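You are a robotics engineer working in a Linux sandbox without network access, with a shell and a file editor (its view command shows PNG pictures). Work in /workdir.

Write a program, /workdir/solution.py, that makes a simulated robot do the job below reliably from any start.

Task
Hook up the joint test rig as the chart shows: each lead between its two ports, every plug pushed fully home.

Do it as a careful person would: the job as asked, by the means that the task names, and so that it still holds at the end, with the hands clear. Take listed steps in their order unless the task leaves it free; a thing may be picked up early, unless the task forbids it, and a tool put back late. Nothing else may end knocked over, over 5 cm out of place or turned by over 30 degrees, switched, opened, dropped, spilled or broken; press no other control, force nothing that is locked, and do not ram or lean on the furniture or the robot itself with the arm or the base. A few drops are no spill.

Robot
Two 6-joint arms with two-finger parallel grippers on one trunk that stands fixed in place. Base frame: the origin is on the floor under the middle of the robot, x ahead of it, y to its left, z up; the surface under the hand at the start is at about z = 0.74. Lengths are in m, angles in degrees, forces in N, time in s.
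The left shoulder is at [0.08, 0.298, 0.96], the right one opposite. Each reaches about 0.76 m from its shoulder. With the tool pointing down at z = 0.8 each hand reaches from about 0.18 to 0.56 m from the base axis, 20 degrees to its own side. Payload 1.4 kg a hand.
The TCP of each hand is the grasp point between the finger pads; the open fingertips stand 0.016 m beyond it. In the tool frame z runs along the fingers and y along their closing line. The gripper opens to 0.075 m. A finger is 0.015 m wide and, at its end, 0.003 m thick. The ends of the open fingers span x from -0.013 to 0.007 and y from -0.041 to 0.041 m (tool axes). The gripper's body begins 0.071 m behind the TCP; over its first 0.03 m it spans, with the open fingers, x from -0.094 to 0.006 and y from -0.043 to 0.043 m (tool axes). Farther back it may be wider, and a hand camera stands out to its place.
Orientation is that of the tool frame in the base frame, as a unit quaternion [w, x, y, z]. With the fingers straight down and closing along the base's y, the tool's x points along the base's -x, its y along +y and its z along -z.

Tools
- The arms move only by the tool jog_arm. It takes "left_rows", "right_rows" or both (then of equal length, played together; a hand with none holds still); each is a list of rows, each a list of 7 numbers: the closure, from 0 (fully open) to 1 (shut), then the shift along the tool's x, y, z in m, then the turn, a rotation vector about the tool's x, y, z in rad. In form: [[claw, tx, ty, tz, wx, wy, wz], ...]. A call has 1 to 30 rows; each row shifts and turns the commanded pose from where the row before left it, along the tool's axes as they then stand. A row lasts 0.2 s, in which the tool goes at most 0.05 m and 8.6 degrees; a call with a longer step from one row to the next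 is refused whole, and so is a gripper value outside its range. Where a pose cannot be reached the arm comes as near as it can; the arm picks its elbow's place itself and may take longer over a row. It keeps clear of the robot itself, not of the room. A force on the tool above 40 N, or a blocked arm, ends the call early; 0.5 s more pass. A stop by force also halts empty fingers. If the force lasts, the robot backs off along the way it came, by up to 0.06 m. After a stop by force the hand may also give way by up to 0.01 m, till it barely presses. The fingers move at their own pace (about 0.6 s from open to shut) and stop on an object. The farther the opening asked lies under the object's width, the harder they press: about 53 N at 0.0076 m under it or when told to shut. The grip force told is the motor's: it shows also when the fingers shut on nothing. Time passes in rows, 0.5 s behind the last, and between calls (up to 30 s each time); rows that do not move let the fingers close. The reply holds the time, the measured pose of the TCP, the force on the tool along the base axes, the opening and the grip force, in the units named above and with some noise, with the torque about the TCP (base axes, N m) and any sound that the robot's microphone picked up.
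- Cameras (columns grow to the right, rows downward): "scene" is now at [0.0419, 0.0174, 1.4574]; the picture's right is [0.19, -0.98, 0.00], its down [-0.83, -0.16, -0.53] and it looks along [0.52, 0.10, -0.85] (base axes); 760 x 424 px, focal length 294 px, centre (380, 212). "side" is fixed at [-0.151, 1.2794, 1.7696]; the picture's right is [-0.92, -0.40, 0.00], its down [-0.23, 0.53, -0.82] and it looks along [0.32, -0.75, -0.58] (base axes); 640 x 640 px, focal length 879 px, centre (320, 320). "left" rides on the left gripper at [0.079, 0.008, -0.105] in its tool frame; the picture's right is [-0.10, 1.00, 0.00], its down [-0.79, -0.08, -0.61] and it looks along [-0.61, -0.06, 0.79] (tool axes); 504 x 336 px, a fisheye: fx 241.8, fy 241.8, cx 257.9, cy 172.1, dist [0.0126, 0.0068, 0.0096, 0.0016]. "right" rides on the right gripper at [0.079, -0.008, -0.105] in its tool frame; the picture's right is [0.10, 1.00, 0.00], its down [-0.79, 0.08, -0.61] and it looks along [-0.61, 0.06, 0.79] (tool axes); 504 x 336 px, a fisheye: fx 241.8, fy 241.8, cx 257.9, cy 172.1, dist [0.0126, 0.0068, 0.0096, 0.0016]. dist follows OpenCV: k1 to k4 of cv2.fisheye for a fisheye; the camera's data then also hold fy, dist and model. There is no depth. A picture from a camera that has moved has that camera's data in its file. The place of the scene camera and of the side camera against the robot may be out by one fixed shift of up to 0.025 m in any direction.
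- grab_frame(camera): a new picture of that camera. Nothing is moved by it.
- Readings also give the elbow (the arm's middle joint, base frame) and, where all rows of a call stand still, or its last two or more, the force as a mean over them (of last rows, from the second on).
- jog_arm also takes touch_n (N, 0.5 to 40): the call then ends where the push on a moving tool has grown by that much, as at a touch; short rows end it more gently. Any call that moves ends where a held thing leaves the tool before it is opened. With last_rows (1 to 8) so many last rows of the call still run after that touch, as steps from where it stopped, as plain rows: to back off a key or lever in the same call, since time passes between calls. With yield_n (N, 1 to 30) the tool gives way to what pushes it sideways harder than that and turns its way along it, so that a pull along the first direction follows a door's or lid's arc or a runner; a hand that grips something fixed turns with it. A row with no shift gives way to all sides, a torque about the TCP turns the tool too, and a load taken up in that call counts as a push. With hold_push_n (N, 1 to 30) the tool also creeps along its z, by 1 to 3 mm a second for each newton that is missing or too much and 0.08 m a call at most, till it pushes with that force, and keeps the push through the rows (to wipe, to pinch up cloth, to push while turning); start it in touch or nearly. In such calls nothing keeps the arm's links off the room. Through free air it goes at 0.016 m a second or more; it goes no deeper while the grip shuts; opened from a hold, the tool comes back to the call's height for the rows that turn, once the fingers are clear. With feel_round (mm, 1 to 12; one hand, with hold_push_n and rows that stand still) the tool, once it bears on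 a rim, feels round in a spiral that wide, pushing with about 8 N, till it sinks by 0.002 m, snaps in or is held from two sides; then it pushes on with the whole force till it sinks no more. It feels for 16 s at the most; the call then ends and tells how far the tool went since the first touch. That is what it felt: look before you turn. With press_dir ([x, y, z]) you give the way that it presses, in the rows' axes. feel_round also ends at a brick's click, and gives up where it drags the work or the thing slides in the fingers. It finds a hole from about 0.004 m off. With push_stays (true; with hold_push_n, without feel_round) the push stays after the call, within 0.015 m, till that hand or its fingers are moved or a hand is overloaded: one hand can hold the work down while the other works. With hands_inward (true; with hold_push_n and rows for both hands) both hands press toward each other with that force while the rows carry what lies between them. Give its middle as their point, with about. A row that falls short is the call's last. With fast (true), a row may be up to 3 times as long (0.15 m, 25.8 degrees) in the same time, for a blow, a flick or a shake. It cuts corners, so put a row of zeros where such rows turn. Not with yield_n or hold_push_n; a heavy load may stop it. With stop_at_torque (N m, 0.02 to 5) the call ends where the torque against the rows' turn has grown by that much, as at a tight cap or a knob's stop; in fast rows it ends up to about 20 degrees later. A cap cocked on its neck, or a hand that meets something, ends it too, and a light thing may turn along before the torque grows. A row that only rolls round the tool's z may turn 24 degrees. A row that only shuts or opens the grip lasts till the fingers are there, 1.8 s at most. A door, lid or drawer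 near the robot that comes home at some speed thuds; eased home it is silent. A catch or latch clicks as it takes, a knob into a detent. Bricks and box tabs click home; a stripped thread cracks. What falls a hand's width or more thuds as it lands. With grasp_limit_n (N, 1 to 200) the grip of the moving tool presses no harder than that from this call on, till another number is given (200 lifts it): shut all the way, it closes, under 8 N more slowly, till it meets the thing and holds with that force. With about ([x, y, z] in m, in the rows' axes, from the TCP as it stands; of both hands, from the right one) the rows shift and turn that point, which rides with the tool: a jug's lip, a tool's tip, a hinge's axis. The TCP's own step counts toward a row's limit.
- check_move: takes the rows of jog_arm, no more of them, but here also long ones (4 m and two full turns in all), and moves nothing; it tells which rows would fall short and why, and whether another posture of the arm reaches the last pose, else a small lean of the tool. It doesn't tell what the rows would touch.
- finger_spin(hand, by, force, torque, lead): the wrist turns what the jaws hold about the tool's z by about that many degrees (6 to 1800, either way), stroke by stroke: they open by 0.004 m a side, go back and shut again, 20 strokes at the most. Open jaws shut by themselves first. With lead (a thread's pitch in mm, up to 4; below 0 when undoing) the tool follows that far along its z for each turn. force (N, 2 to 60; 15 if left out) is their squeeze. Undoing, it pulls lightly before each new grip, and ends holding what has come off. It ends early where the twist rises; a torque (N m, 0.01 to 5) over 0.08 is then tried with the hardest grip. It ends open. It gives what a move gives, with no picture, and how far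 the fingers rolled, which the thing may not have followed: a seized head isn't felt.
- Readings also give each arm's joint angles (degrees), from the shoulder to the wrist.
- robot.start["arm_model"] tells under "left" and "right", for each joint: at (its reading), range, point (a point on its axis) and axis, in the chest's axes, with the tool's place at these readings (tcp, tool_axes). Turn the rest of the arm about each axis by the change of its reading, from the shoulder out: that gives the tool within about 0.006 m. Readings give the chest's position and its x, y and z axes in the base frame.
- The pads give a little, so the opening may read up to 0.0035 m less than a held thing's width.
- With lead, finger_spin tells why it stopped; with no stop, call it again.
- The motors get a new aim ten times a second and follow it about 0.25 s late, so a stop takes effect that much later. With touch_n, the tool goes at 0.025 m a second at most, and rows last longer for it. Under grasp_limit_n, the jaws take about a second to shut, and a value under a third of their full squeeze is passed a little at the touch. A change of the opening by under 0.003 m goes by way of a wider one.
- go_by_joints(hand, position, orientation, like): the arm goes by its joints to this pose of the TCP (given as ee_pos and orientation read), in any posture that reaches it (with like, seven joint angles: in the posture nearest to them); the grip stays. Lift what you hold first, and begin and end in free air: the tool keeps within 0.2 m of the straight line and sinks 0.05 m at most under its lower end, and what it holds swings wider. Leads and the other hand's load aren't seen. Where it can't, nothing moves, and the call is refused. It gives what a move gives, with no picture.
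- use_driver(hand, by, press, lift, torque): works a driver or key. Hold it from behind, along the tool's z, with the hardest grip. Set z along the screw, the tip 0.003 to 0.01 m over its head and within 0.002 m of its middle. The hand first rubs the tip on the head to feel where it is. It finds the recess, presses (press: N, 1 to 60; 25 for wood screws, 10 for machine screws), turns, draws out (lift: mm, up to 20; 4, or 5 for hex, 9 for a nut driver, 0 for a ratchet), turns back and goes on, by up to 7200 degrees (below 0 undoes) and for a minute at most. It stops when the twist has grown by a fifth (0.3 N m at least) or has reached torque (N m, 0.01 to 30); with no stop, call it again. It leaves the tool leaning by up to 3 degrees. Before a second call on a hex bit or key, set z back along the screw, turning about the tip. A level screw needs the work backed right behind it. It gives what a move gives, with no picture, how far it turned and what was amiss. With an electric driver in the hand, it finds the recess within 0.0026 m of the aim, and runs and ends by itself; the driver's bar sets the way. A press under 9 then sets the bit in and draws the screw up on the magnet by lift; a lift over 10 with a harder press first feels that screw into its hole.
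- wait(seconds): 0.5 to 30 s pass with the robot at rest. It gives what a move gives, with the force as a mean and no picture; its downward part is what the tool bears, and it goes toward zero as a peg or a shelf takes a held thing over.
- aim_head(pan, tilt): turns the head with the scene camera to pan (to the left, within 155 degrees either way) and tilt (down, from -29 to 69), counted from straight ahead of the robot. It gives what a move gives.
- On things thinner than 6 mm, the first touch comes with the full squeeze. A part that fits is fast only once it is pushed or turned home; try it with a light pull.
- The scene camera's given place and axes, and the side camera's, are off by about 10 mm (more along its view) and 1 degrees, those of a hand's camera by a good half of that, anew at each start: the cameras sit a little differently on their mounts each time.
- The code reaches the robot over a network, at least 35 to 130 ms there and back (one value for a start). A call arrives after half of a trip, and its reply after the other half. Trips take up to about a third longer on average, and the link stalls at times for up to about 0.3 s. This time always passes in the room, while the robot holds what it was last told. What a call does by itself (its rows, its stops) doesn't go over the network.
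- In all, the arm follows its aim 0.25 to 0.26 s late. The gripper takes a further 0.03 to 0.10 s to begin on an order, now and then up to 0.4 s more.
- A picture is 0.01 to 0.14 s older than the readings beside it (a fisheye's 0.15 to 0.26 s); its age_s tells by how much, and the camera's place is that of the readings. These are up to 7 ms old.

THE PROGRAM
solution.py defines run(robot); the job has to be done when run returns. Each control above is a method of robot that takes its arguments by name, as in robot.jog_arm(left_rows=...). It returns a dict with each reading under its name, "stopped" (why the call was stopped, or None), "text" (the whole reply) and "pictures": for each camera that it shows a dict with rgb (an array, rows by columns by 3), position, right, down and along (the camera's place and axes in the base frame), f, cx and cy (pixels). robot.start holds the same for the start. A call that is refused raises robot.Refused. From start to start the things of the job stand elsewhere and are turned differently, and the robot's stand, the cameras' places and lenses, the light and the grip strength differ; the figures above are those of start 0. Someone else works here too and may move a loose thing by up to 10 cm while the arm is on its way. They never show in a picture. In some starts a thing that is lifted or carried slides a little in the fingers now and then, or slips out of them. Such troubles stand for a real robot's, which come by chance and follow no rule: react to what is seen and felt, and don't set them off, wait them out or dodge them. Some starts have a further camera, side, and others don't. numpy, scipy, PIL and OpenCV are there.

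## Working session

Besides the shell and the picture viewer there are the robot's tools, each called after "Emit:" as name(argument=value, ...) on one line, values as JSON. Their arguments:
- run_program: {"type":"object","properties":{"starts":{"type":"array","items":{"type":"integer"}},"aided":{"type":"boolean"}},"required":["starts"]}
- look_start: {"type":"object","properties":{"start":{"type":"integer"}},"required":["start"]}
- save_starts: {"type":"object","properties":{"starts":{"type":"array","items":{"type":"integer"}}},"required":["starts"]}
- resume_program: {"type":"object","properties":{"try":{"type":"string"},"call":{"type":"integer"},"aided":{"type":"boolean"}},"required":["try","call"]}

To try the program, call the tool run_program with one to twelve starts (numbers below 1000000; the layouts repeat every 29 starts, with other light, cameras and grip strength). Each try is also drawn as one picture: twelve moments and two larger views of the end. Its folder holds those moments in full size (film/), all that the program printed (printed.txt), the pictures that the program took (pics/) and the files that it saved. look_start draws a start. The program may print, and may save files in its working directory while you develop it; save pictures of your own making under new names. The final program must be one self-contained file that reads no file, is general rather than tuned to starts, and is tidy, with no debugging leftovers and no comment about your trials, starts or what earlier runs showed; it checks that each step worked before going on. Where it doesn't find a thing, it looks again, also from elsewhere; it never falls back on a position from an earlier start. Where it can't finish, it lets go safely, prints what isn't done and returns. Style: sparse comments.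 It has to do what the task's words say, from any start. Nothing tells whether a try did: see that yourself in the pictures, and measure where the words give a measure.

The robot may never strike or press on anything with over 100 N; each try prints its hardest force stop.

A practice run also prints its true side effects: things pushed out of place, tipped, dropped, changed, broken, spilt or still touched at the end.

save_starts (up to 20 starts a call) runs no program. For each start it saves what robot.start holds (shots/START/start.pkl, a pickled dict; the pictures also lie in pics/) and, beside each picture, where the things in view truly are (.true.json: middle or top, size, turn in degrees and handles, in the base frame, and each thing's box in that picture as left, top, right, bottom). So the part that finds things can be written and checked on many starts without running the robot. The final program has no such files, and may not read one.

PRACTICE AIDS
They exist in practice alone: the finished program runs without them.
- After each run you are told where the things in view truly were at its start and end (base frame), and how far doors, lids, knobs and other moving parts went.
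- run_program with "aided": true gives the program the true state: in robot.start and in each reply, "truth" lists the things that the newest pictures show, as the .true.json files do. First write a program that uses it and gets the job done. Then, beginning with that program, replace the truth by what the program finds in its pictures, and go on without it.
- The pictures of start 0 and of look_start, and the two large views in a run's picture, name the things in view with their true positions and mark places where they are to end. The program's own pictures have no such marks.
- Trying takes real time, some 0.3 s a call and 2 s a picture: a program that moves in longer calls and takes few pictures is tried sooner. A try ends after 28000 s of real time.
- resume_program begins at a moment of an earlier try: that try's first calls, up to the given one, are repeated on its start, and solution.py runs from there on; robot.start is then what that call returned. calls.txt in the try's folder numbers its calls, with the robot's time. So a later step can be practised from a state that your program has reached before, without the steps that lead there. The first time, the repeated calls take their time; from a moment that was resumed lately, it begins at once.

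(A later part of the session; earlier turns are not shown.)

```bash
cd /workdir && wc -l src/*.py dev_head.py && cat src/a_base.py src/b_rig.py
```

```text
  192 src/a_base.py
  185 src/b_rig.py
   60 src/c_fingers.py
  175 src/d_plugs.py
  239 src/e_arm.py
   57 src/f_grips.py
  402 src/g_job.py
   40 dev_head.py
 1350 total
"""Hooks up the joint test rig: five leads, ten plugs, guided by the hand cameras."""
import itertools

import cv2
import numpy as np
from scipy.spatial.transform import Rotation

MM = 0.001
DEG = np.pi / 180
TABLE_Z = 0.74


# ---------------------------------------------------------------- geometry

def rotation(vector):
    return Rotation.from_rotvec(vector).as_matrix()


def rotation_vector(matrix):
    return Rotation.from_matrix(matrix).as_rotvec()


def pose(position=(0, 0, 0), axes=np.eye(3)):
    result = np.eye(4)
    result[:3, :3], result[:3, 3] = axes, position
    return result


def flat_pose(x, y, z, yaw):
    return pose((x, y, z), rotation([0, 0, yaw]))


def small_pose(step):
    return pose(step[:3], rotation(step[3:]))


def small_poses(steps):
    result = np.tile(np.eye(4), (len(steps), 1, 1))
    result[:, :3, :3], result[:, :3, 3] = Rotation.from_rotvec(steps[:, 3:]).as_matrix(), steps[:, :3]
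    return result


def pose_step(T):
    return np.r_[T[:3, 3], rotation_vector(T[:3, :3])]


def inverse(T):
    return pose(-T[:3, :3].T @ T[:3, 3], T[:3, :3].T)


def apply(T, points):
    return np.asarray(points) @ T[:3, :3].T + T[:3, 3]


def unit(vectors):
    return vectors / np.maximum(np.linalg.norm(vectors, axis=-1, keepdims=True), 1e-12)


def yaw_of(T):
    return np.arctan2(T[1, 0], T[0, 0])


def wrap(angle):
    return (angle + np.pi) % (2 * np.pi) - np.pi


def along_line(a, b, spacing, margin=0.0):
    """Points on a segment, and its direction at each."""
    a, b = np.array(a, float), np.array(b, float)
    length = np.linalg.norm(b - a)
    count = max(2, int((length - 2 * margin) / spacing) + 1)
    way = (b - a) / length
    return a + np.linspace(margin, length - margin, count)[:, None] * way, np.tile(way, (count, 1))


# ---------------------------------------------------------------- pictures

class Picture:
    def __init__(self, data):
        self.raw = data['rgb']
        self.rgb = cv2.GaussianBlur(self.raw.astype(np.float32), (0, 0), 0.6)
        self.soft = np.log(cv2.GaussianBlur(self.rgb, (0, 0), 1.2) + 20)
        self.height, self.width = self.raw.shape[:2]
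        self.focal = np.array([data['f'], data.get('fy', data['f'])])
        self.centre = np.array([data['cx'], data['cy']]) - 0.5
        self.dist = data.get('dist') if data.get('model') == 'fisheye' else None
        axes = np.column_stack([data['right'], data['down'], data['along']])
        self.given = pose(data['position'], Rotation.from_matrix(axes).as_matrix())
        self.free = np.zeros((self.height, self.width), np.uint8)
        self.free[2:-2, 2:-2] = 1
        if self.dist is not None:
            rows, columns = np.indices(self.free.shape)
            self.free[np.hypot(columns - self.centre[0], rows - self.centre[1]) > 1.06 * self.focal[0]] = 0

    def _bend(self, angle):
        return angle * np.polyval([*self.dist[::-1], 1], angle * angle)

    def project(self, points):
        """Pixels of points given in the camera's frame."""
        if self.dist is None:
            return self.centre + self.focal * points[..., :2] / np.maximum(points[..., 2:], 1e-3)
        radius = np.maximum(np.hypot(points[..., 0], points[..., 1]), 1e-9)
        scale = self._bend(np.arctan2(radius, points[..., 2])) / radius
        return self.centre + self.focal * points[..., :2] * scale[..., None]

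    def rays(self, pixels):
        flat = (np.asarray(pixels) - self.centre) / self.focal
        if self.dist is None:
            return unit(np.concatenate([flat, np.ones_like(flat[..., :1])], -1))
        radius = np.maximum(np.linalg.norm(flat, axis=-1, keepdims=True), 1e-9)
        table = np.linspace(0, 1.5, 600)
        angle = np.interp(radius, self._bend(table), table)
        return np.concatenate([flat / radius * np.sin(angle), np.cos(angle)], -1)

    def sample(self, pixels, image=None, mode=cv2.INTER_LINEAR):
        image = self.rgb if image is None else image
        flat = np.clip(pixels, -9, 9999).reshape(-1, 2).astype(np.float32)
        padded = np.zeros((-(-max(len(flat), 1) // 256) * 256, 2), np.float32)
        padded[:len(flat)] = flat
        values = cv2.remap(image, padded.reshape(-1, 256, 2), None, mode)
        return values.reshape(-1, *image.shape[2:])[:len(flat)].reshape(pixels.shape[:-1] + image.shape[2:])

    def is_free(self, pixels):
        return self.sample(pixels, self.free, cv2.INTER_NEAREST) > 0

    def normals(self, points, ways):
        """Pixels of edge points, and the edges' normals in the picture."""
        pixels = self.project(points)
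        way = unit(self.project(points + 1e-4 * ways) - pixels)
        return pixels, np.column_stack([way[:, 1], -way[:, 0]])

    def seek_edges(self, pixels, normals, contrast, reach):
        """Offsets along the normals to the best edge, and its strength.

        contrast is the expected change of colour along each normal; zero accepts any."""
        offsets = np.arange(-reach - 1, reach + 1.1, 0.5)
        across = np.column_stack([-normals[:, 1], normals[:, 0]])
        line = pixels[:, None] + offsets[:, None] * normals[:, None]
        colour = sum(self.sample(line + k * across[:, None]) for k in (-1, 0, 1)) / 3
        change = (colour[:, 3:] - colour[:, :-3]) / (colour.mean(1, keepdims=True) + 20)
        offsets = (offsets[3:] + offsets[:-3]) / 2
        known = np.any(contrast != 0, axis=1)[:, None]
        strength = np.where(known, np.einsum('nsc,nc->ns', change, unit(contrast)), np.linalg.norm(change, axis=2))
        peaks = np.zeros_like(strength)
        inner = strength[:, 1:-1]
        peaks[:, 1:-1] = np.where((inner >= strength[:, :-2]) & (inner > strength[:, 2:]), np.maximum(inner, 0), 0)
        best = np.clip(np.argmax(peaks * np.exp(-0.5 * (offsets / reach) ** 2), axis=1), 1, len(offsets) - 2)
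        rows = np.arange(len(best))
        a, b, c = strength[rows, best - 1], strength[rows, best], strength[rows, best + 1]
        shift = np.clip(0.5 * (a - c) / np.minimum(a - 2 * b + c, -1e-6), -1, 1)
        return offsets[best] + 0.5 * shift, peaks[rows, best] * self.is_free(pixels)


class Marks:
    """Model points, each with the line in the picture on which it was found."""

    def __init__(self):
        self.points, self.pixels, self.normals = np.zeros((0, 3)), np.zeros((0, 2)), np.zeros((0, 2))
        self.sigmas = np.zeros(0)
        self.sought = 0

    def add(self, points, pixels, normals, sigma):
        self.points = np.vstack([self.points, points])
        self.pixels = np.vstack([self.pixels, pixels])
        self.normals = np.vstack([self.normals, normals])
        self.sigmas = np.r_[self.sigmas, np.broadcast_to(sigma, len(points))]

    def add_edges(self, picture, T, points, ways, contrast, reach, sigma, least=0.04):
        pixels, normals = picture.normals(apply(T, points), ways @ T[:3, :3].T)
        offsets, strength = picture.seek_edges(pixels, normals, contrast, reach)
        keep = strength > least
        sigmas = sigma * (1 + least / np.maximum(strength, least))
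        self.add(points[keep], (pixels + offsets[:, None] * normals)[keep], normals[keep], sigmas[keep])

    def errors(self, picture, T):
        return np.sum((picture.project(apply(T, self.points)) - self.pixels) * self.normals, axis=1)

    def solve(self, picture, model, x, prior, cutoff, swell=0.0):
        """Robust fit of x, where model(x) is the model's pose in the camera and x has the covariance prior.

        All marks may share one offset along their normals, of about swell pixels."""
        information = np.linalg.inv(prior)
        total = information
        for _ in range(3):
            error = self.errors(picture, model(x))
            slope = np.column_stack([(self.errors(picture, model(x + step)) - error) / 1e-5
                                     for step in 1e-5 * np.eye(len(x))])
            weight = np.clip(1 - (error / cutoff) ** 2, 0, 1) ** 2 / self.sigmas ** 2
            weighted = slope.T * weight - np.outer(slope.T @ weight, weight) * swell ** 2 / (1 + swell ** 2 * weight.sum())
            total = information + weighted @ slope
            x = x - np.linalg.solve(total, weighted @ error + information @ x)
        return x, np.linalg.inv(total)


# ---------------------------------------------------------------- the rig
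# Rig frame: origin at the foot of the drive's face, x into the rig, y to the left, z up.

PORT_Z, FOOT_Z = 35 * MM, 1.7 * MM
PORTS = {'MOTOR': 0.265, 'ENCODER': 0.22, 'BRAKE': 0.175, 'X1': 0.088, 'X2': 0.044, 'X3': 0.0,
         'X4': -0.044, 'X5': -0.088, 'STOP': -0.1802, 'SUPPLY': -0.281}
CHART = {'orange': ('X1', 'MOTOR'), 'green': ('X2', 'ENCODER'), 'grey': ('X3', 'BRAKE'),
         'yellow': ('X4', 'STOP'), 'blue': ('X5', 'SUPPLY')}
LEAD_OF = {port: colour for colour, ports in CHART.items() for port in ports}
HOLES = {'orange': (6.0, 6.0), 'green': (6.5, 4.5), 'grey': (4.5, 4.5), 'yellow': (4.5, 4.5), 'blue': (4.5, 4.5)}
LABEL_OFFSET = np.array([0, 3.5, 20.2]) * MM

# Units as (middle y, width, depth, height, colour).
UNITS = [(0.22, 0.143, 0.080, 0.0637, (165, 162, 158)), (0.0, 0.227, 0.080, 0.0632, (42, 44, 48)),
         (-0.18, 0.066, 0.066, 0.0638, (150, 122, 25)), (-0.2805, 0.079, 0.078, 0.0697, (105, 113, 118))]
MAT_COLOUR = (86, 105, 115)
BUTTON = np.array([0.034, -0.18, 0.084])

# What the hands keep clear of, as boxes (lowest corner, highest corner): units, motor, fins, button, chart.
BULK = [((0, y - width / 2, 0), (depth, y + width / 2, height)) for y, width, depth, height, _ in UNITS] + [
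    ((0.008, 0.17, 0), (0.075, 0.275, 0.125)), ((0.025, -0.11, 0), (0.08, 0.11, 0.082)),
    ((0.005, -0.21, 0), (0.06, -0.15, 0.098)), ((0.11, -0.5, 0), (0.3, 0.5, 0.3))]


def port_point(name):
    return np.array([0, PORTS[name], PORT_Z])


def rig_edges():
    points, ways = [], []
    for y, width, depth, height, _ in UNITS:
        left, right = y + width / 2, y - width / 2
        lines = [((0, left, FOOT_Z), (0, right, FOOT_Z))]
        for side in (left, right):
            corners = [(0, side, FOOT_Z), (0, side, height), (depth, side, height), (depth, side, FOOT_Z)]
            lines += zip(corners, corners[1:] + corners[:1])
        for a, b in lines:
            p, w = along_line(a, b, 5 * MM, 5 * MM)
            points.append(p)
            ways.append(w)
    return np.vstack(points), np.vstack(ways)


RIG_EDGES = rig_edges()


def cast_on_rig(origin, rays):
    """Index of the unit that each ray meets first (len(UNITS) for none), and how far it goes."""
    found, nearest = np.full(len(rays), len(UNITS)), np.full(len(rays), np.inf)
    rays = np.where(np.abs(rays) < 1e-9, 1e-9, rays)
    for index, (y, width, depth, height, _) in enumerate(UNITS):
        a = (np.array([0, y - width / 2, FOOT_Z]) - origin) / rays
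        b = (np.array([depth, y + width / 2, height]) - origin) / rays
        enter, leave = np.minimum(a, b).max(1), np.maximum(a, b).min(1)
        hit = (enter < leave) & (enter > 0) & (enter < nearest)
        found[hit], nearest[hit] = index, enter[hit]
    return found, nearest


def rig_outline(picture, camera):
    """The rig's edges that show a change of colour from this camera pose."""
    points, ways = RIG_EDGES
    T = inverse(camera)
    pixels, normals = picture.normals(apply(T, points), ways @ T[:3, :3].T)
    sides = [cast_on_rig(camera[:3, 3], picture.rays(pixels + k * normals) @ camera[:3, :3].T) for k in (-1.5, 1.5)]
    distance = np.linalg.norm(points - camera[:3, 3], axis=1)
    keep = (sides[0][0] != sides[1][0]) & (np.minimum(sides[0][1], sides[1][1]) > distance - 8 * MM)
    colours = np.log(np.array([u[4] for u in UNITS] + [MAT_COLOUR]) + 20.0)
    return points[keep], ways[keep], (colours[sides[1][0]] - colours[sides[0][0]])[keep]


def face_pattern(kind, name, y, z):
    """Brightness of a port or of its label's X, at offsets in mm from its middle."""
    if kind == 'label':
        stroke = np.minimum(np.abs(y * 0.8 - z * 0.6), np.abs(y * 0.8 + z * 0.6))
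        return np.clip(1.3 - stroke, 0, 1) * np.clip(4.6 - np.abs(z), 0, 1)
    half_width, half_height = HOLES[LEAD_OF[name]]
    if half_width == half_height:
        outside = np.hypot(y, z) - half_width
    else:
        outside = np.maximum(np.abs(y) - half_width, np.abs(z) - half_height)
    if name.startswith('X'):
        return np.exp(-0.5 * ((outside - 0.4) / 0.6) ** 2) - 0.3 * np.clip(-outside, 0, 1)
    return np.clip(outside + 0.5, 0, 1)


def seek_on_face(picture, camera, kind, name, reach):
    """Finds a port or a label within reach (pixels) of its expected place: (model point, found point, match)."""
    middle = port_point(name) + (LABEL_OFFSET if kind == 'label' else 0)
    T = inverse(camera)
    probe = picture.project(apply(T, middle + np.array([[0, 0, 0], [0, MM, 0], [0, 0, MM]])))
    scale = np.linalg.norm(probe[1:] - probe[0], axis=1)
    if scale.min() < 0.3:
        return None
    half = np.array([4.5, 6.0]) if kind == 'label' else np.array(HOLES[LEAD_OF[name]]) + 3
    size, margin = np.round(2 * half).astype(int), np.ceil(2 * reach / scale).astype(int) + 1
    y, z = np.meshgrid(*[np.arange(-n, n + 1) / 2 for n in size + margin])
    pixels = picture.project(apply(T, middle + MM * np.stack([0 * y, y, z], -1)))
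    inner = (slice(margin[1], -margin[1]), slice(margin[0], -margin[0]))
    if picture.is_free(pixels[inner]).mean() < 0.9:
        return None
    pattern = face_pattern(kind, name, y, z).astype(np.float32)
    pattern = cv2.GaussianBlur(pattern, (0, 0), sigmaX=1.8 / scale[0], sigmaY=1.8 / scale[1])[inner]
    match = cv2.matchTemplate(picture.sample(pixels).mean(2), pattern, cv2.TM_CCOEFF_NORMED)
    row, column = np.unravel_index(np.argmax(match), match.shape)
    if not (0 < row < match.shape[0] - 1 and 0 < column < match.shape[1] - 1):
        return None
    shift = [(a - c) / min(2 * (a - 2 * b + c), -1e-9)
             for a, b, c in (match[row, column - 1:column + 2], match[row - 1:row + 2, column])]
    offset = (np.array([column, row]) + shift - margin) / 2
    return middle, middle + MM * np.r_[0, offset], match[row, column]


def rig_marks(picture, camera, taken, reach):
    marks = Marks()
    T = inverse(camera)
    points, ways, contrast = rig_outline(picture, camera)
    marks.add_edges(picture, T, points, ways, contrast, reach, 2.0)
    marks.sought = 0.45 * picture.is_free(picture.project(apply(T, points))).sum()
    features = [('port', name) for name in PORTS if name not in taken]
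    features += [('label', name) for name in PORTS if name.startswith('X')]
    for kind, name in features:
        found = seek_on_face(picture, camera, kind, name, reach)
        if found and found[2] > 0.65:
            sigma = 0.3 if kind == 'port' else 0.5
            marks.add([found[0]] * 2, [picture.project(apply(T, found[1]))] * 2, np.eye(2), sigma)
            marks.sought += 2 / sigma
    return marks


def score_rig(picture, cameras, width=2.5):
    """How well the rig's outline fits under each of several like camera poses."""
    points, ways, contrast = rig_outline(picture, cameras[0])
    T = inverse(cameras[0])
    _, normals = picture.normals(apply(T, points), ways @ T[:3, :3].T)
    pixels = picture.project((points - cameras[:, None, :3, 3]) @ cameras[:, :3, :3])
    change = np.subtract(*[picture.sample(pixels + k * normals, picture.soft) for k in (width, -width)])
    size = np.linalg.norm(contrast, axis=1)
    fit = 1 - np.linalg.norm(change - 0.8 * contrast, axis=2) / (0.8 * size)
    upright = np.where(np.abs(ways[:, 1]) < 0.5, 1.0, 0.5)
    return (np.clip(fit, 0, 1) * np.minimum(size, 1) * upright * picture.is_free(pixels)).sum(1)


def search_rig(picture, camera, prior, random):
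    """A coarse change of the camera's pose, drawn from the covariance prior, under which the rig fits."""
    best = np.zeros((15, 6))
    for scale, count, width in ((1.3, 140, 8), (0.5, 60, 6), (0.3, 50, 4), (0.15, 40, 3), (0.08, 30, 2.5)):
        steps = np.repeat(best, count, axis=0) + scale * random.multivariate_normal(np.zeros(6), prior, 15 * count)
        steps = np.vstack([best, steps])
        best = steps[np.argsort(-score_rig(picture, camera @ small_poses(steps), width))[:15]]
    return best[0]


def fit_rig(picture, camera, prior, x, taken=()):
    """Refines x, a change of the camera's pose in its own axes: (share of the rig that fits, x, its covariance)."""
    def model(step):
        return inverse(camera @ small_pose(step))

    for reach, cutoff in ((8, 10.0), (6, 7.0), (4, 4.0), (2.5, 2.0), (2, 1.5)):
        marks = rig_marks(picture, camera @ small_pose(x), taken, reach)
        x, covariance = marks.solve(picture, model, x, prior, cutoff)
    good = np.abs(marks.errors(picture, model(x))) < 1.2
    return np.sum(good / marks.sigmas) / max(marks.sought, 40), x, covariance


def find_rig(picture):
    """The rig's pose in the base frame from a head picture, starting from its red button; None if not seen."""
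    red, green, blue = np.moveaxis(picture.rgb, 2, 0)
    count, _, stats, middles = cv2.connectedComponentsWithStats(
        ((red > 1.7 * green + 10) & (red > 1.7 * blue + 10)).astype(np.uint8))
    best = (0, None)
    shifts = small_poses(np.array([(x, y, 0, 0, 0, 0) for x in range(-15, 16, 5) for y in (-5, 0, 5)]) * MM)
    for index in np.argsort(-stats[1:, cv2.CC_STAT_AREA])[:10] + 1:
        ray = picture.given[:3, :3] @ picture.rays(middles[index])
        if ray[2] > -0.2:
            continue
        button = picture.given[:3, 3] + ray * (TABLE_Z + BUTTON[2] - picture.given[2, 3]) / ray[2]
        for yaw in np.arange(-40, 41, 2) * DEG:
            rigs = flat_pose(*(button - rotation([0, 0, yaw]) @ BUTTON), yaw) @ shifts
            scores = score_rig(picture, np.linalg.inv(rigs) @ picture.given)
            if scores.max() > best[0]:
                best = (scores.max(), rigs[np.argmax(scores)])
    return best[1] if best[0] > 15 else None
```

```bash
cd /workdir && cat src/c_fingers.py src/d_plugs.py
```

```text
# ---------------------------------------------------------------- the fingers, as the hand camera sees them

FINGER_LEVELS = np.array([14.5, 2.5, -9.5, -21.5, -33.5]) * MM
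FINGER_BACK = 6.25 * MM
FINGER_THICKNESS = np.array([2.45, 4.7, 6.6, 10.9, 16.1]) * MM
FINGER_FRONT = np.array([-5.2, -16.1, -24.1, -31.5, -39.5]) * MM


def finger_corners(opening, sign):
    inner = sign * opening / 2
    back = [(FINGER_BACK, inner + sign * t, z) for t, z in zip(FINGER_THICKNESS, FINGER_LEVELS)]
    front = [(x, inner, z) for x, z in zip(FINGER_FRONT, FINGER_LEVELS)]
    return np.array(back[::-1] + [(FINGER_BACK, inner, FINGER_LEVELS[0])] + front)


def fit_mount(picture, mount, opening):
    """The camera's true pose on the tool, from the outline of the open fingers, and the share of it that was met."""
    points, ways = [], []
    for sign in (1, -1):
        corners = finger_corners(opening, sign)
        for a, b in zip(corners, corners[1:]):
            p, w = along_line(a, b, 3 * MM, 0.8 * MM)
            points.append(p)
            ways.append(sign * w)
    points, ways = np.vstack(points), np.vstack(ways)

    def model(x):
        return inverse(pose(x[:3]) @ mount @ pose(axes=rotation(x[3:])))

    T = inverse(mount)
    _, normals = picture.normals(apply(T, points), ways @ T[:3, :3].T)
    shifts = np.array(list(itertools.product(np.arange(-15, 15.1, 1.5) * MM, repeat=3)))
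    pixels = picture.project(apply(T, points - shifts[:, None]))
    bright = np.log(picture.rgb.mean(2) + 20)
    step = picture.sample(pixels - 2 * normals, bright) - picture.sample(pixels + 2 * normals, bright)
    score = np.clip(step, 0, 0.5).sum(1) - 0.1 * np.sum((shifts / (4 * MM)) ** 2, axis=1)
    x = np.r_[shifts[np.argmax(score)], 0, 0, 0]
    for reach in (5, 3, 2):
        marks = Marks()
        marks.add_edges(picture, model(x), points, ways, -np.ones((len(points), 3)), reach, 0.4, 0.15)
        x, _ = marks.solve(picture, model, x, np.diag([4.5 * MM] * 3 + [0.45 * DEG] * 3) ** 2, 0.8 * reach)
    return inverse(model(x)), np.sum(np.abs(marks.errors(picture, model(x))) < 0.8) / len(points)


def gripper_mask(picture, mount, opening):
    mask = np.zeros_like(picture.free)
    parts = [np.array([(x, y, -49 * MM) for x in np.linspace(-95, 8, 9) * MM
                       for y in np.linspace(-1, 1, 7) * (opening / 2 + 22 * MM)]
                      + [(8 * MM, y, -85 * MM) for y in (-0.05, 0, 0.05)])]
    for sign in (1, -1):
        corners = finger_corners(opening, sign)
        base = np.array([(FINGER_BACK, sign * (opening / 2 + 21 * MM), z) for z in (-45 * MM, -62 * MM)])
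        parts += [np.vstack([corners[1:8], corners[1] * (1, 0, 1) + (0, sign * opening / 2, 0)]),
                  np.vstack([base, corners[:2], corners[7:], (-60 * MM, sign * opening / 2, -49 * MM)])]
    for part in parts:
        hull = cv2.convexHull(np.round(picture.project(apply(inverse(mount), part))).astype(np.int32))
        cv2.fillConvexPoly(mask, hull, 1)
    return mask


# ---------------------------------------------------------------- plugs and cables
# Plug frame: origin in the middle of the body's front face, x along the nose, z up.

BODY_LENGTH, HALF_WIDTH, NOSE_LENGTH, RELIEF_RADIUS = 31 * MM, 8.35 * MM, 12 * MM, 3.9 * MM
LEAD_COLOURS = {'orange': (190, 108, 26), 'green': (48, 110, 62), 'grey': (128, 132, 141),
                'yellow': (170, 146, 28), 'blue': (40, 100, 166)}
BODY = np.array([(x, a * (HALF_WIDTH - inset - cut_y), b * (HALF_WIDTH - inset - cut_z))
                 for x, inset in ((0, 1.3 * MM), (-MM, 0), (-28.3 * MM, 0), (-BODY_LENGTH, 2.2 * MM))
                 for a in (1, -1) for b in (1, -1) for cut_y, cut_z in ((0, 2.4 * MM), (2.4 * MM, 0))])
MAT_POINTS = np.array([(x, y, 0) for x in np.arange(-0.28, -0.01, 0.006) for y in np.arange(-0.28, 0.38, 0.006)])


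def chroma(rgb):
    rgb = np.asarray(rgb, np.float32)
    return np.stack([rgb[..., 0] - rgb[..., 1], rgb[..., 2] - rgb[..., 1]], -1) / (rgb.sum(-1, keepdims=True) + 30)


def sort_colours(picture):
    """Gives the picture a map for each lead's colour and one for black, all judged against the mat."""
    pixels = picture.project(apply(inverse(picture.camera), MAT_POINTS))
    seen = picture.sample(pixels)[picture.is_free(pixels)]
    mat = np.array(MAT_COLOUR, np.float32)
    if len(seen) > 30:
        likely = np.linalg.norm(chroma(seen) - chroma(mat), axis=1) < 0.07
        mat = np.median(seen[likely], axis=0) if likely.sum() > 20 else mat
    balanced = picture.rgb * (np.array(MAT_COLOUR, np.float32) / mat)
    tint = chroma(balanced) - chroma(MAT_COLOUR)
    bright = balanced.mean(2) / np.mean(MAT_COLOUR)
    picture.maps = {'black': np.clip((0.65 - balanced.max(2) / max(MAT_COLOUR)) / 0.25, 0, 1)}
    for colour, rgb in LEAD_COLOURS.items():
        way = chroma(rgb) - chroma(MAT_COLOUR)
        share = tint @ way / (way @ way)
        aside = np.linalg.norm(tint - share[..., None] * way, axis=2)
        if colour == 'grey':
            match = np.clip(3 - share, 0, 1) * np.clip(2 - aside / 0.03, 0, 1) * np.clip((bright - 0.45) / 0.2, 0, 1)
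        else:
            match = np.clip(2 - aside / (0.02 + 0.06 * np.abs(share)), 0, 1)
        picture.maps[colour] = (np.clip(2 * share - 0.4, 0, 1) * match).astype(np.float32)
    if picture.dist is None:
        for low, high in BULK[:-1]:
            corners = picture.project(apply(inverse(picture.camera), list(itertools.product(*zip(low, high)))))
            for name in picture.maps:
                if name == 'black' or low[0] > 0:
                    cv2.fillConvexPoly(picture.maps[name], cv2.convexHull(np.round(corners).astype(np.int32)), 0)


def plug_outline(eye, spacing=2 * MM):
    """Points and directions round the body's silhouette, seen from eye (in the plug's frame)."""
    view = unit(BODY.mean(0) - eye)
    across = unit(np.cross(view, [0.3, 0.5, 0.8]))
    rays = BODY - eye
    flat = np.column_stack([rays @ across, rays @ np.cross(view, across)]) / (rays @ view)[:, None]
    corners = BODY[cv2.convexHull((1e3 * flat).astype(np.float32), clockwise=False, returnPoints=False)[:, 0]]
    sides = np.roll(corners, -1, axis=0) - corners
    lengths = np.linalg.norm(np.cross(sides, view), axis=1)
    ends = np.cumsum(lengths)
    along = np.arange(spacing / 2, ends[-1], spacing)
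    index = np.searchsorted(ends, along)
    return corners[index] + sides[index] * (1 - (ends[index] - along) / lengths[index])[:, None], unit(sides[index])


def score_plug(picture, colour, plugs):
    """How much like a plug the picture is at each of several like poses (in the rig frame); about 1 at best."""
    views = inverse(picture.camera) @ plugs
    eye = inverse(views[0])[:3, 3]
    points, ways = plug_outline(eye, 3 * MM)
    outward = unit(np.cross(ways, points - eye))
    margin = max(1.5 * MM, 1.5 * np.linalg.norm(eye) / picture.focal[0])
    core = np.array([(x, 0, 3 * MM) for x in (-6 * MM, -12 * MM, -18 * MM, -24 * MM)])
    tail = np.array([(-BODY_LENGTH - x * MM, 0, 0) for x in (4, 6, 8)])
    shown = (points[:, 0] < -2 * MM) | (np.abs(points[:, 1]) > 5 * MM) | (colour != 'grey')

    def mean_of(name, places):
        pixels = picture.project(places @ np.swapaxes(views[:, :3, :3], 1, 2) + views[:, None, :3, 3])
        free = picture.is_free(pixels)
        return (picture.sample(pixels, picture.maps[name]) * free).sum(1) / np.maximum(free.sum(1), 0.6 * len(places))

    inside = mean_of(colour, np.vstack([points - margin * outward, core, core]))
    outside = mean_of(colour, (points + margin * outward)[shown])
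    behind = 0.2 * mean_of('black', tail) + 0.1 * mean_of(colour, tail - (10 * MM, 0, 1.5 * MM))
    return 0.75 * (inside - outside) + behind * np.minimum(2 * inside, 1)


def seek_plug(picture, colour, middle):
    """The best lying plug of this colour with its body near middle: (score, pose)."""
    def best_of(middle, yaws, shifts):
        found = []
        for yaw in yaws:
            plugs = np.tile(flat_pose(*middle[:2], HALF_WIDTH, yaw) @ pose((BODY_LENGTH / 2, 0, 0)), (len(shifts) ** 2, 1, 1))
            plugs[:, :2, 3] += list(itertools.product(shifts, repeat=2))
            scores = score_plug(picture, colour, plugs)
            found.append((scores.max(), plugs[np.argmax(scores)]))
        return max(found, key=lambda item: item[0])

    _, plug = best_of(middle, np.arange(0, 360, 15) * DEG, np.array([0, -3, 3, -6, 6, -9, 9]) * MM)
    return best_of(body_middle(plug), yaw_of(plug) + np.arange(-12, 13, 3) * DEG, np.array([0, -1, 1, -2, 2, -3, 3]) * MM)


def body_middle(plug):
    return apply(plug, [-BODY_LENGTH / 2, 0, 0])


def table_grid(spacing):
    x, y = np.meshgrid(np.arange(-0.36, -0.005, spacing), np.arange(-0.42, 0.54, spacing), indexing='ij')
    return np.stack([x, y, np.full_like(x, HALF_WIDTH)], -1)


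def find_plugs(picture, colour):
    """All lying plugs of a colour that the picture shows, as (score, pose), the best first."""
    grid = table_grid(2 * MM)
    pixels = picture.project(apply(inverse(picture.camera), grid))
    seen = picture.sample(pixels, picture.maps[colour]) * picture.is_free(pixels)
    blobs = cv2.GaussianBlur(seen, (0, 0), 3) - 0.7 * cv2.GaussianBlur(seen, (0, 0), 9)
    peaks = np.argwhere((blobs == cv2.dilate(blobs, np.ones((9, 9)))) & (blobs > 0.36))
    found = []
    for row, column in sorted(peaks, key=lambda peak: -blobs[tuple(peak)])[:8]:
        found.append(seek_plug(picture, colour, grid[row, column]))
    plugs = []
    for score, plug in sorted(found, key=lambda item: -item[0]):
        if score > 0.6 and all(np.linalg.norm(body_middle(plug) - body_middle(p)) > 16 * MM for _, p in plugs):
            plugs.append((score, plug))
    return plugs


def relief_outline(eye):
    """The arc where the black strain relief stands out against the body's rear face; none from the front."""
    if eye[0] > -BODY_LENGTH - 0.25 * np.linalg.norm(eye):
        return np.zeros((0, 3)), np.zeros((0, 3))
    angles = np.arctan2(eye[2], eye[1]) + np.linspace(-65, 65, 9) * DEG
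    ring = np.column_stack([0 * angles, np.cos(angles), np.sin(angles)])
    return RELIEF_RADIUS * ring - (BODY_LENGTH, 0, 0), np.cross([1, 0, 0], ring)


def add_border(marks, picture, name, view, outline, reach):
    """Marks where the colour map of this name falls off, near an outline at the pose view (in the camera's frame)."""
    points, ways = outline
    if not len(points):
        return
    pixels, normals = picture.normals(apply(view, points), ways @ view[:3, :3].T)
    offsets = np.arange(-reach - 2, reach + 2.1, 0.5)
    share = picture.sample(pixels[:, None] + offsets[:, None] * normals[:, None], picture.maps[name])
    fall = cv2.blur(share[:, :-6] - share[:, 6:], (3, 1))
    best = np.argmax(fall * np.exp(-0.5 * (offsets[3:-3] / (1.5 * reach)) ** 2), axis=1)
    strength = fall[np.arange(len(best)), best]
    pixels = pixels + offsets[3:-3][best, None] * normals
    profile = picture.sample(pixels[:, None] + np.arange(-2.5, 2.6, 0.5)[:, None] * normals[:, None])
    change = profile[:, 0] - profile[:, -1]
    size = np.linalg.norm(change, axis=1)
    share = np.einsum('nsc,nc->ns', profile - profile[:, -1:], change) / np.maximum(size, 1)[:, None] ** 2
    pixels = pixels + (0.5 * np.clip(share, 0, 1).sum(1) - 2.75)[:, None] * normals
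    keep = (strength > 0.4) & (size > 10) & picture.is_free(pixels)
    marks.add(points[keep], pixels[keep], normals[keep], 0.6 + 15 / size[keep])


def fit_plug(picture, colour, view, prior, reaches=(4, 2.5, 1.5)):
    """Refines a plug's pose in the camera's frame; prior is the covariance of its shift and turn about its middle.

    Gives the pose, its covariance, and the shares of the body's and of the relief's outline that were met."""
    middle = pose((-BODY_LENGTH / 2, 0, 0))

    def model(step):
        return view @ middle @ small_pose(step) @ inverse(middle)

    x = np.zeros(6)
    for reach in reaches:
        marks, eye = Marks(), inverse(model(x))[:3, 3]
        body, relief = plug_outline(eye, 1.5 * MM), relief_outline(eye)
        add_border(marks, picture, colour, model(x), body, reach)
        count = len(marks.points)
        add_border(marks, picture, 'black', model(x), relief, reach)
        x, covariance = marks.solve(picture, model, x, prior, 1.2 * reach, swell=0.3)
    met = np.abs(marks.errors(picture, model(x))) < 1
    return model(x), covariance, met[:count].sum() / len(body[0]), met[count:].sum() / 9
```

```bash
cd /workdir && cat src/e_arm.py src/f_grips.py dev_head.py mk.sh
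```

```text
# ---------------------------------------------------------------- an arm

JOINTS = [0, 1, 3, 4, 5, 6]
STIFFNESS = np.array([80.0, 80, 80, 10, 10, 10])
FRICTION_LAG = np.array([0.38, 1.25, 1.0, 0.8, 0.62, 0.55]) * DEG
SAG = np.array([0, -0.12, 0, -0.2, 0, 0]) * DEG
DITHER = np.array([0.5, 1.2, -0.9, 0.9, 0.7, 0.7]) * DEG
FULL_OPENING = 75 * MM


def hand_axes(yaw, tilt):
    """Fingers down, then leaning forward by tilt, with forward turned by yaw."""
    return rotation([0, 0, yaw]) @ rotation([0, -tilt, 0]) @ np.diag([-1.0, 1, -1])


class Chain:
    def __init__(self, start, side):
        model = start['arm_model'][side]
        chest = pose(start['chest position'], Rotation.from_matrix(np.transpose(start['chest axes'])).as_matrix())
        self.zero = np.radians(model['at'])[JOINTS]
        self.limits = np.radians(model['range'])[JOINTS]
        self.points = apply(chest, np.array(model['point'])[JOINTS])
        self.axes = unit(np.array(model['axis'])[JOINTS] @ chest[:3, :3].T)
        self.tool = chest @ pose(model['tcp'], Rotation.from_matrix(np.transpose(model['tool_axes'])).as_matrix())

    def forward(self, q):
        """The tool's pose and the Jacobian of its origin."""
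        T, axes, points = np.eye(4), [], []
        turns = Rotation.from_rotvec(self.axes * (q - self.zero)[:, None]).as_matrix()
        for axis, point, turn in zip(self.axes, self.points, turns):
            axes.append(T[:3, :3] @ axis)
            points.append(apply(T, point))
            T = T @ pose(point - turn @ point, turn)
        T = T @ self.tool
        return T, np.vstack([np.cross(axes, T[:3, 3] - points).T, np.transpose(axes)])

    def solve(self, goal, q):
        """Joint angles for a tool pose, near q, and by how much they miss it (m)."""
        for _ in range(40):
            T, J = self.forward(q)
            error = np.r_[goal[:3, 3] - T[:3, 3], rotation_vector(goal[:3, :3] @ T[:3, :3].T)]
            if np.abs(error).max() < 2e-6:
                break
            step = np.linalg.solve(J.T @ J + 1e-5 * np.eye(6), J.T @ error)
            q = np.clip(q + step * min(1, 0.3 / np.abs(step).max()), *self.limits.T)
        return q, np.linalg.norm(error * [1, 1, 1, 0.2, 0.2, 0.2])


def read_pose(reply, side):
    w, x, y, z = reply[side + '_orientation']
    return pose(reply[side + '_ee_pos'], Rotation.from_quat([x, y, z, w]).as_matrix())


class Trouble(Exception):
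    """A step did not work; the caller tries again or gives up."""


class Tracker:
    """Kalman filter for the rig's place (x, y, z, yaw) and the joints' offsets, as one hand camera sees them."""

    def __init__(self, chain, rig):
        self.chain = chain
        self.state = np.r_[rig[:3, 3], yaw_of(rig), np.zeros(6)]
        self.covariance = np.diag([20 * MM, 20 * MM, 4 * MM, 2.5 * DEG] + [0.8 * DEG] * 3 + [3 * DEG] * 3) ** 2
        self.last = None
        self.locked = False
        self.random = np.random.default_rng(0)

    def rig(self, state=None):
        return flat_pose(*(self.state if state is None else state)[:4])

    def tool(self, q, state=None):
        state = self.state if state is None else state
        return inverse(self.rig(state)) @ self.chain.forward(q + state[4:])[0]

    def joints(self, tool, near):
        q, miss = self.chain.solve(self.rig() @ tool, near + self.state[4:])
        return q - self.state[4:], miss

    def update(self, picture, q, mount, taken):
        """The camera's pose in the rig frame, and whether the picture confirmed it."""
        if self.last is not None:
            moved = np.linalg.norm(q - self.last)
            drift = np.array([0.15, 0.15, 0.15, 0.3, 0.3, 0.3]) * DEG * np.sqrt(0.05 + 4 * moved)
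            self.covariance[4:, 4:] += np.diag(drift ** 2)
        self.last = q
        camera = self.tool(q) @ mount
        slope = np.column_stack([pose_step(inverse(camera) @ self.tool(q, self.state + step) @ mount) / 1e-5
                                 for step in 1e-5 * np.eye(10)])
        prior = slope @ self.covariance @ slope.T + np.diag([0.3 * MM] * 3 + [0.1 * DEG] * 3) ** 2
        support, step, left = fit_rig(picture, camera, prior, np.zeros(6), taken)
        needed = 0.5 if self.locked else 0.7
        for _ in range(3 if self.locked else 6):
            if support > needed + 0.1:
                break
            start = search_rig(picture, camera, (4 if self.locked else 1) * prior, self.random)
            fit = fit_rig(picture, camera, prior, start, taken)
            if fit[0] > support + 0.02:
                support, step, left = fit
        if support < needed:
            return camera, 0
        gain = self.covariance @ slope.T @ np.linalg.inv(prior)
        self.state = self.state + gain @ step
        self.covariance = self.covariance - gain @ (prior - left) @ gain.T
        self.locked = True
        return camera @ small_pose(step), support


class Arm:
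    """Moves one arm in the rig frame, allowing for its soft and sticky joints."""

    def __init__(self, robot, side):
        self.robot, self.side = robot, side
        self.sign = 1 if side == 'left' else -1
        self.chain = Chain(robot.start, side)
        self.tracker = None
        self.claw = 0.0
        self.lag = np.zeros(6)
        self.heard = ''
        self.note(robot.start)
        picture = Picture(robot.start['pictures'][side])
        self.given_mount = inverse(self.reading) @ picture.given
        self.mount, _ = fit_mount(picture, self.given_mount, self.opening)
        self.command, self.aim = self.reading, self.q

    def note(self, reply):
        self.reply = reply
        self.reading = read_pose(reply, self.side)
        self.q = self.chain.solve(self.reading, np.radians(reply[self.side + '_joint angles'])[JOINTS])[0]
        self.opening = reply[self.side + '_gripper_width']
        self.heard += ''.join(line for line in reply['text'].splitlines() if line.startswith('heard'))

    def park(self):
        """Goes aside through free air; this also fixes the commanded pose."""
        goal = pose((0.28, 0.42 * self.sign, 1.0), hand_axes(0, 10 * DEG))
        x, y, z, w = Rotation.from_matrix(goal[:3, :3]).as_quat()
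        self.note(self.robot.go_by_joints(hand=self.side, position=goal[:3, 3].tolist(), orientation=[w, x, y, z]))
        self.command, self.aim, self.lag = goal, self.q, np.zeros(6)

    def play(self, commands):
        """Sends joint commands, one to a row."""
        rows = []
        for q in commands:
            step = pose_step(inverse(self.command) @ self.chain.forward(q + SAG)[0])
            count = int(max(np.linalg.norm(step[:3]) / 0.048, np.linalg.norm(step[3:]) / (8.3 * DEG))) + 1
            first = self.command
            for k in range(1, count + 1):
                goal = first @ small_pose(step * k / count)
                rows.append([float(self.claw), *pose_step(inverse(self.command) @ goal).tolist()])
                self.command = goal
        for first in range(0, len(rows), 30):
            self.note(self.robot.jog_arm(**{self.side + '_rows': rows[first:first + 30]}))
            if self.reply['stopped']:
                self.command, self.aim, self.lag = self.reading, self.q, np.zeros(6)
                raise Trouble(self.reply['stopped'])

    def tool(self):
        return self.tracker.tool(self.q)

    def ease(self, tool):
        """How far (rad) the joints stay from their limits and from a stretched elbow at this pose."""
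        x, y = apply(self.tracker.rig(), tool[:3, 3])[:2] - self.chain.points[0, :2]
        turn = np.arctan2(y, x)
        yaw = np.arctan2(-tool[0, 1], tool[1, 1])
        q, miss = self.tracker.joints(tool, np.array([turn, 0.5, 1.7, 0.5, 1.57, np.clip(turn - yaw, -1.8, 1.8)]))
        margins = np.r_[q - self.chain.limits[:, 0], self.chain.limits[:, 1] - q, q[2] - 52 * DEG]
        return margins.min() if miss < MM else -1.0

    def path(self, goal, speed):
        """Joint angles along a straight line from the present aim."""
        first = self.tracker.tool(self.aim)
        turn = rotation_vector(first[:3, :3].T @ goal[:3, :3])
        shift = goal[:3, 3] - first[:3, 3]
        count = int(max(np.linalg.norm(shift) / (0.2 * speed), np.linalg.norm(turn) / (6 * DEG))) + 1
        path = [self.aim]
        for share in np.arange(1, count + 1) / count:
            q, miss = self.tracker.joints(pose(share * shift) @ first @ pose(axes=rotation(share * turn)), path[-1])
            path.append(q)
        if miss > 2 * MM:
            raise Trouble('out of reach')
        return path[1:]

    def move(self, *goals, speed=0.15):
        """Follows straight lines, each joint's command running ahead by its friction."""
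        commands, here, before = [], self.q, self.aim
        try:
            for goal in goals:
                for q in self.path(goal, speed):
                    commands.append(q + FRICTION_LAG * np.clip((q - here) / (0.15 * DEG), -1, 1))
                    here = self.aim = q
        except Trouble:
            self.aim = before
            raise
        self.lag = np.zeros(6)
        self.play(commands + [commands[-1]] * 2 + [self.aim])

    def creep(self, goal, gain=0.7):
        """One short, exact step: the command runs ahead by what the joints fell short on the steps before."""
        before, self.aim = self.aim, self.tracker.joints(goal, self.aim)[0]
        way = np.sign(self.aim - self.q) * (np.abs(self.aim - self.q) > 0.2 * DEG)
        lag = self.lag + gain * (before - self.q) * np.any(self.lag)
        lag = np.where(way * lag < 0.6 * FRICTION_LAG * np.abs(way), 0.85 * way * FRICTION_LAG, lag)
        self.lag = np.clip(lag, -2 * FRICTION_LAG, 2 * FRICTION_LAG)
        self.play([before + (self.aim - before) * share + self.lag for share in (0.4, 0.8, 1)])

    def set_opening(self, opening):
        self.claw = 1 - opening / FULL_OPENING

    def grip(self, opening):
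        self.set_opening(opening)
        self.aim, self.lag = self.q, np.zeros(6)
        self.play([self.aim] * 4)

    def pressing(self, tool, force, point):
        """The command that holds the tool at this pose while it pushes with force at point (rig frame)."""
        self.aim, _ = self.tracker.joints(tool, self.aim)
        T, jacobian = self.chain.forward(self.aim + self.tracker.state[4:])
        axes = self.tracker.rig()[:3, :3]
        wrench = np.r_[axes @ force, axes @ np.cross(point - tool[:3, 3], force)]
        return self.aim + jacobian.T @ wrench / STIFFNESS

    def shake(self, commands):
        """Plays commands with a fading shake on top, which frees the joints from their friction."""
        sizes = np.linspace(1.0, 0.8, len(commands))
        rows = [q + (-1) ** k * size * DITHER for k, (q, size) in enumerate(zip(commands, sizes))]
        self.play([row for row in rows for _ in range(2)] + [commands[-1]] * 2)

    def look(self, taken):
        picture = Picture(self.robot.grab_frame(camera=self.side)['pictures'][self.side])
        whole = picture.free
        picture.free = whole & 1 - cv2.dilate(gripper_mask(picture, self.mount, self.opening), np.ones((5, 5), np.uint8))
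        self.q = self.chain.solve(picture.given @ inverse(self.given_mount), self.q)[0]
        picture.expected = self.tool() @ self.mount
        picture.camera, picture.support = self.tracker.update(picture, self.q, self.mount, taken)
        sort_colours(picture)
        picture.free = whole & 1 - gripper_mask(picture, self.mount, self.opening + 2 * MM)
        return picture


# ---------------------------------------------------------------- ways to hold a plug

def hand_points():
    """Points on the outside of the hand with its fingers a little open, in the tool frame."""
    fingers = [finger_corners(28 * MM, sign) for sign in (1, -1)]
    fingers += [(corners[1:] + corners[:-1]) / 2 for corners in fingers]
    body = itertools.product(np.linspace(-95, 8, 8), np.linspace(-43, 43, 7), (-49, -70, -100))
    camera = itertools.product((30, 50, 70, 92), (-18, 0, 18), (-120, -95))
    return np.vstack(fingers + [np.array([*body, *camera]) * MM])


HAND_POINTS = hand_points()


def clearance(tool, seated):
    """The least distance from the hand to the rig and to the plugs that are in it."""
    boxes = np.array(BULK + [((-0.06, PORTS[name] - HALF_WIDTH, 0.024), (0, PORTS[name] + HALF_WIDTH, PORT_Z + HALF_WIDTH))
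                             for name in seated])
    points = apply(tool, HAND_POINTS)[:, None]
    return np.maximum(boxes[:, 0] - points, points - boxes[:, 1]).max(2).min()


class Grip:
    """The hand's pose on a lying plug, with the fingertips' lowest corner at x = corner in the plug's frame."""

    def __init__(self, corner, tilt, flipped=False, tail=False):
        axes = hand_axes(np.pi * flipped, tilt)
        tip = np.array([corner, 0, (3 if tail else 5.5) * MM - HALF_WIDTH])
        self.tool = pose(tip - axes @ (FINGER_BACK, 0, FINGER_LEVELS[0]), axes)
        self.tail = tail
        self.inserts = tilt > 30 * DEG and not flipped and not tail
        self.opening = (17 if tail else 27) * MM
        self.widths = np.array([2.5, 9] if tail else [14.5, 17.5]) * MM
        span = np.linspace(-17 * MM * np.tan(tilt), 11 * MM + 12 * MM * np.tan(40 * DEG - tilt), 7)
        self.span = corner + (-1 if flipped else 1) * span
        self.cost = abs(corner + 19 * MM) / (20 * MM) if self.inserts else 0.5 + flipped + tail

    def clutter(self, picture, colour, plug):
        """How much of other plugs and cables lies where the fingers have to go."""
        def seen(names, ys, z):
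            points = apply(plug, [[(x, y, z) for y in ys] for x in self.span])
            pixels = picture.project(apply(inverse(picture.camera), points))
            return (np.max([picture.sample(pixels, picture.maps[name]) for name in names], 0) * picture.is_free(pixels)).mean(1)

        aside = self.opening / 2 + np.array([-1, 1.5, 4]) * MM
        sides = [seen(LEAD_COLOURS, sign * aside, 3 * MM) for sign in (1, -1)]
        others = [name for name in LEAD_COLOURS if name != colour]
        above = seen(others, np.array([-3, 0, 3]) * MM, (5 if self.tail else 10) * MM)
        return 8 * above.mean() + sum(0.7 * side.mean() + 5 * (side ** 3).mean() for side in sides)


GRIPS = ([Grip(x * MM, 35 * DEG) for x in (-19, -15, -23, -27)]
         + [Grip(x * MM, 10 * DEG) for x in (-21, -12, -29)]
         + [Grip(x * MM, tilt * DEG, flipped=True) for x, tilt in ((-10, 10), (-20, 10), (-12, 35))]
         + [Grip(-42.5 * MM, 35 * DEG, tail=True), Grip(-33.5 * MM, 3 * DEG, flipped=True, tail=True)])


import pickle, time, builtins
np.set_printoptions(suppress=True, linewidth=200, precision=2)
LOG = []; TXT = open('log.txt', 'w'); CUR = {}
def print(*a):
    builtins.print(*a, file=TXT, flush=True)
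    if str(a[0]).startswith(('seated', 'Not', 'All')): builtins.print(*a)
class Rec:
    def __init__(s, robot): s.robot = robot; s.start = robot.start; s.Refused = robot.Refused; s.calls = 0
    def __getattr__(s, k):
        def call(**kw):
            s.calls += 1; r = getattr(s.robot, k)(**kw)
            if k == 'grab_frame': s.last = r; s.cam = kw['camera']
            else:
                s.clock = r.get('clock')
                for l in r['text'].split('\n'):
                    if l.startswith('heard') and 'snap' not in l: print('   ', l)
            return r
        return call
def fmt(T):
    if isinstance(T, np.ndarray) and T.shape == (4, 4):
        return '[' + ' '.join(f'{v:.1f}' for v in np.r_[T[:3, 3] * 1e3, Rotation.from_matrix(T[:3, :3]).as_euler('xyz') / DEG]) + ']'
    if isinstance(T, list): return ''
    return f'{T:.2f}' if isinstance(T, (float, np.floating)) else str(T)
def note(tag, picture, colour=None, view=None, **kw):
    rec = CUR['rec']; job = CUR['job']; data = dict(rec.last['pictures'][rec.cam]); data['rgb'] = cv2.imencode('.png', data['rgb'])[1]
    e = dict(tag=tag, side=rec.cam, data=data, truth=rec.last.get('truth'), camera=picture.camera, support=getattr(picture, 'support', 0), seated=set(job.seated), colour=colour, view=view, call=rec.calls, **kw)
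    for a in job.arms:
        if a.side == rec.cam: e.update(q=a.q, aim=a.aim, mount=a.mount, state=a.tracker.state.copy(), opening=a.opening, force=a.reply[a.side + '_ft_force'])
    print(f"  {len(LOG)} c{rec.calls} t{rec.clock:.0f} {tag} s{e['support']:.2f}", ' '.join(f'{k} {fmt(v)}' for k, v in kw.items()))
    LOG.append(e)
_init = Job.__init__
def init(self, robot): CUR['job'] = self; _init(self, robot)
Job.__init__ = init
_run = run
def run(robot):
    CUR['rec'] = Rec(robot)
    try: _run(CUR['rec'])
    finally: pickle.dump(LOG, open('log.pkl', 'wb'))
cd /workdir; cat src/*.py dev_head.py $1 > solution.py; python -m py_compile solution.py; date
```

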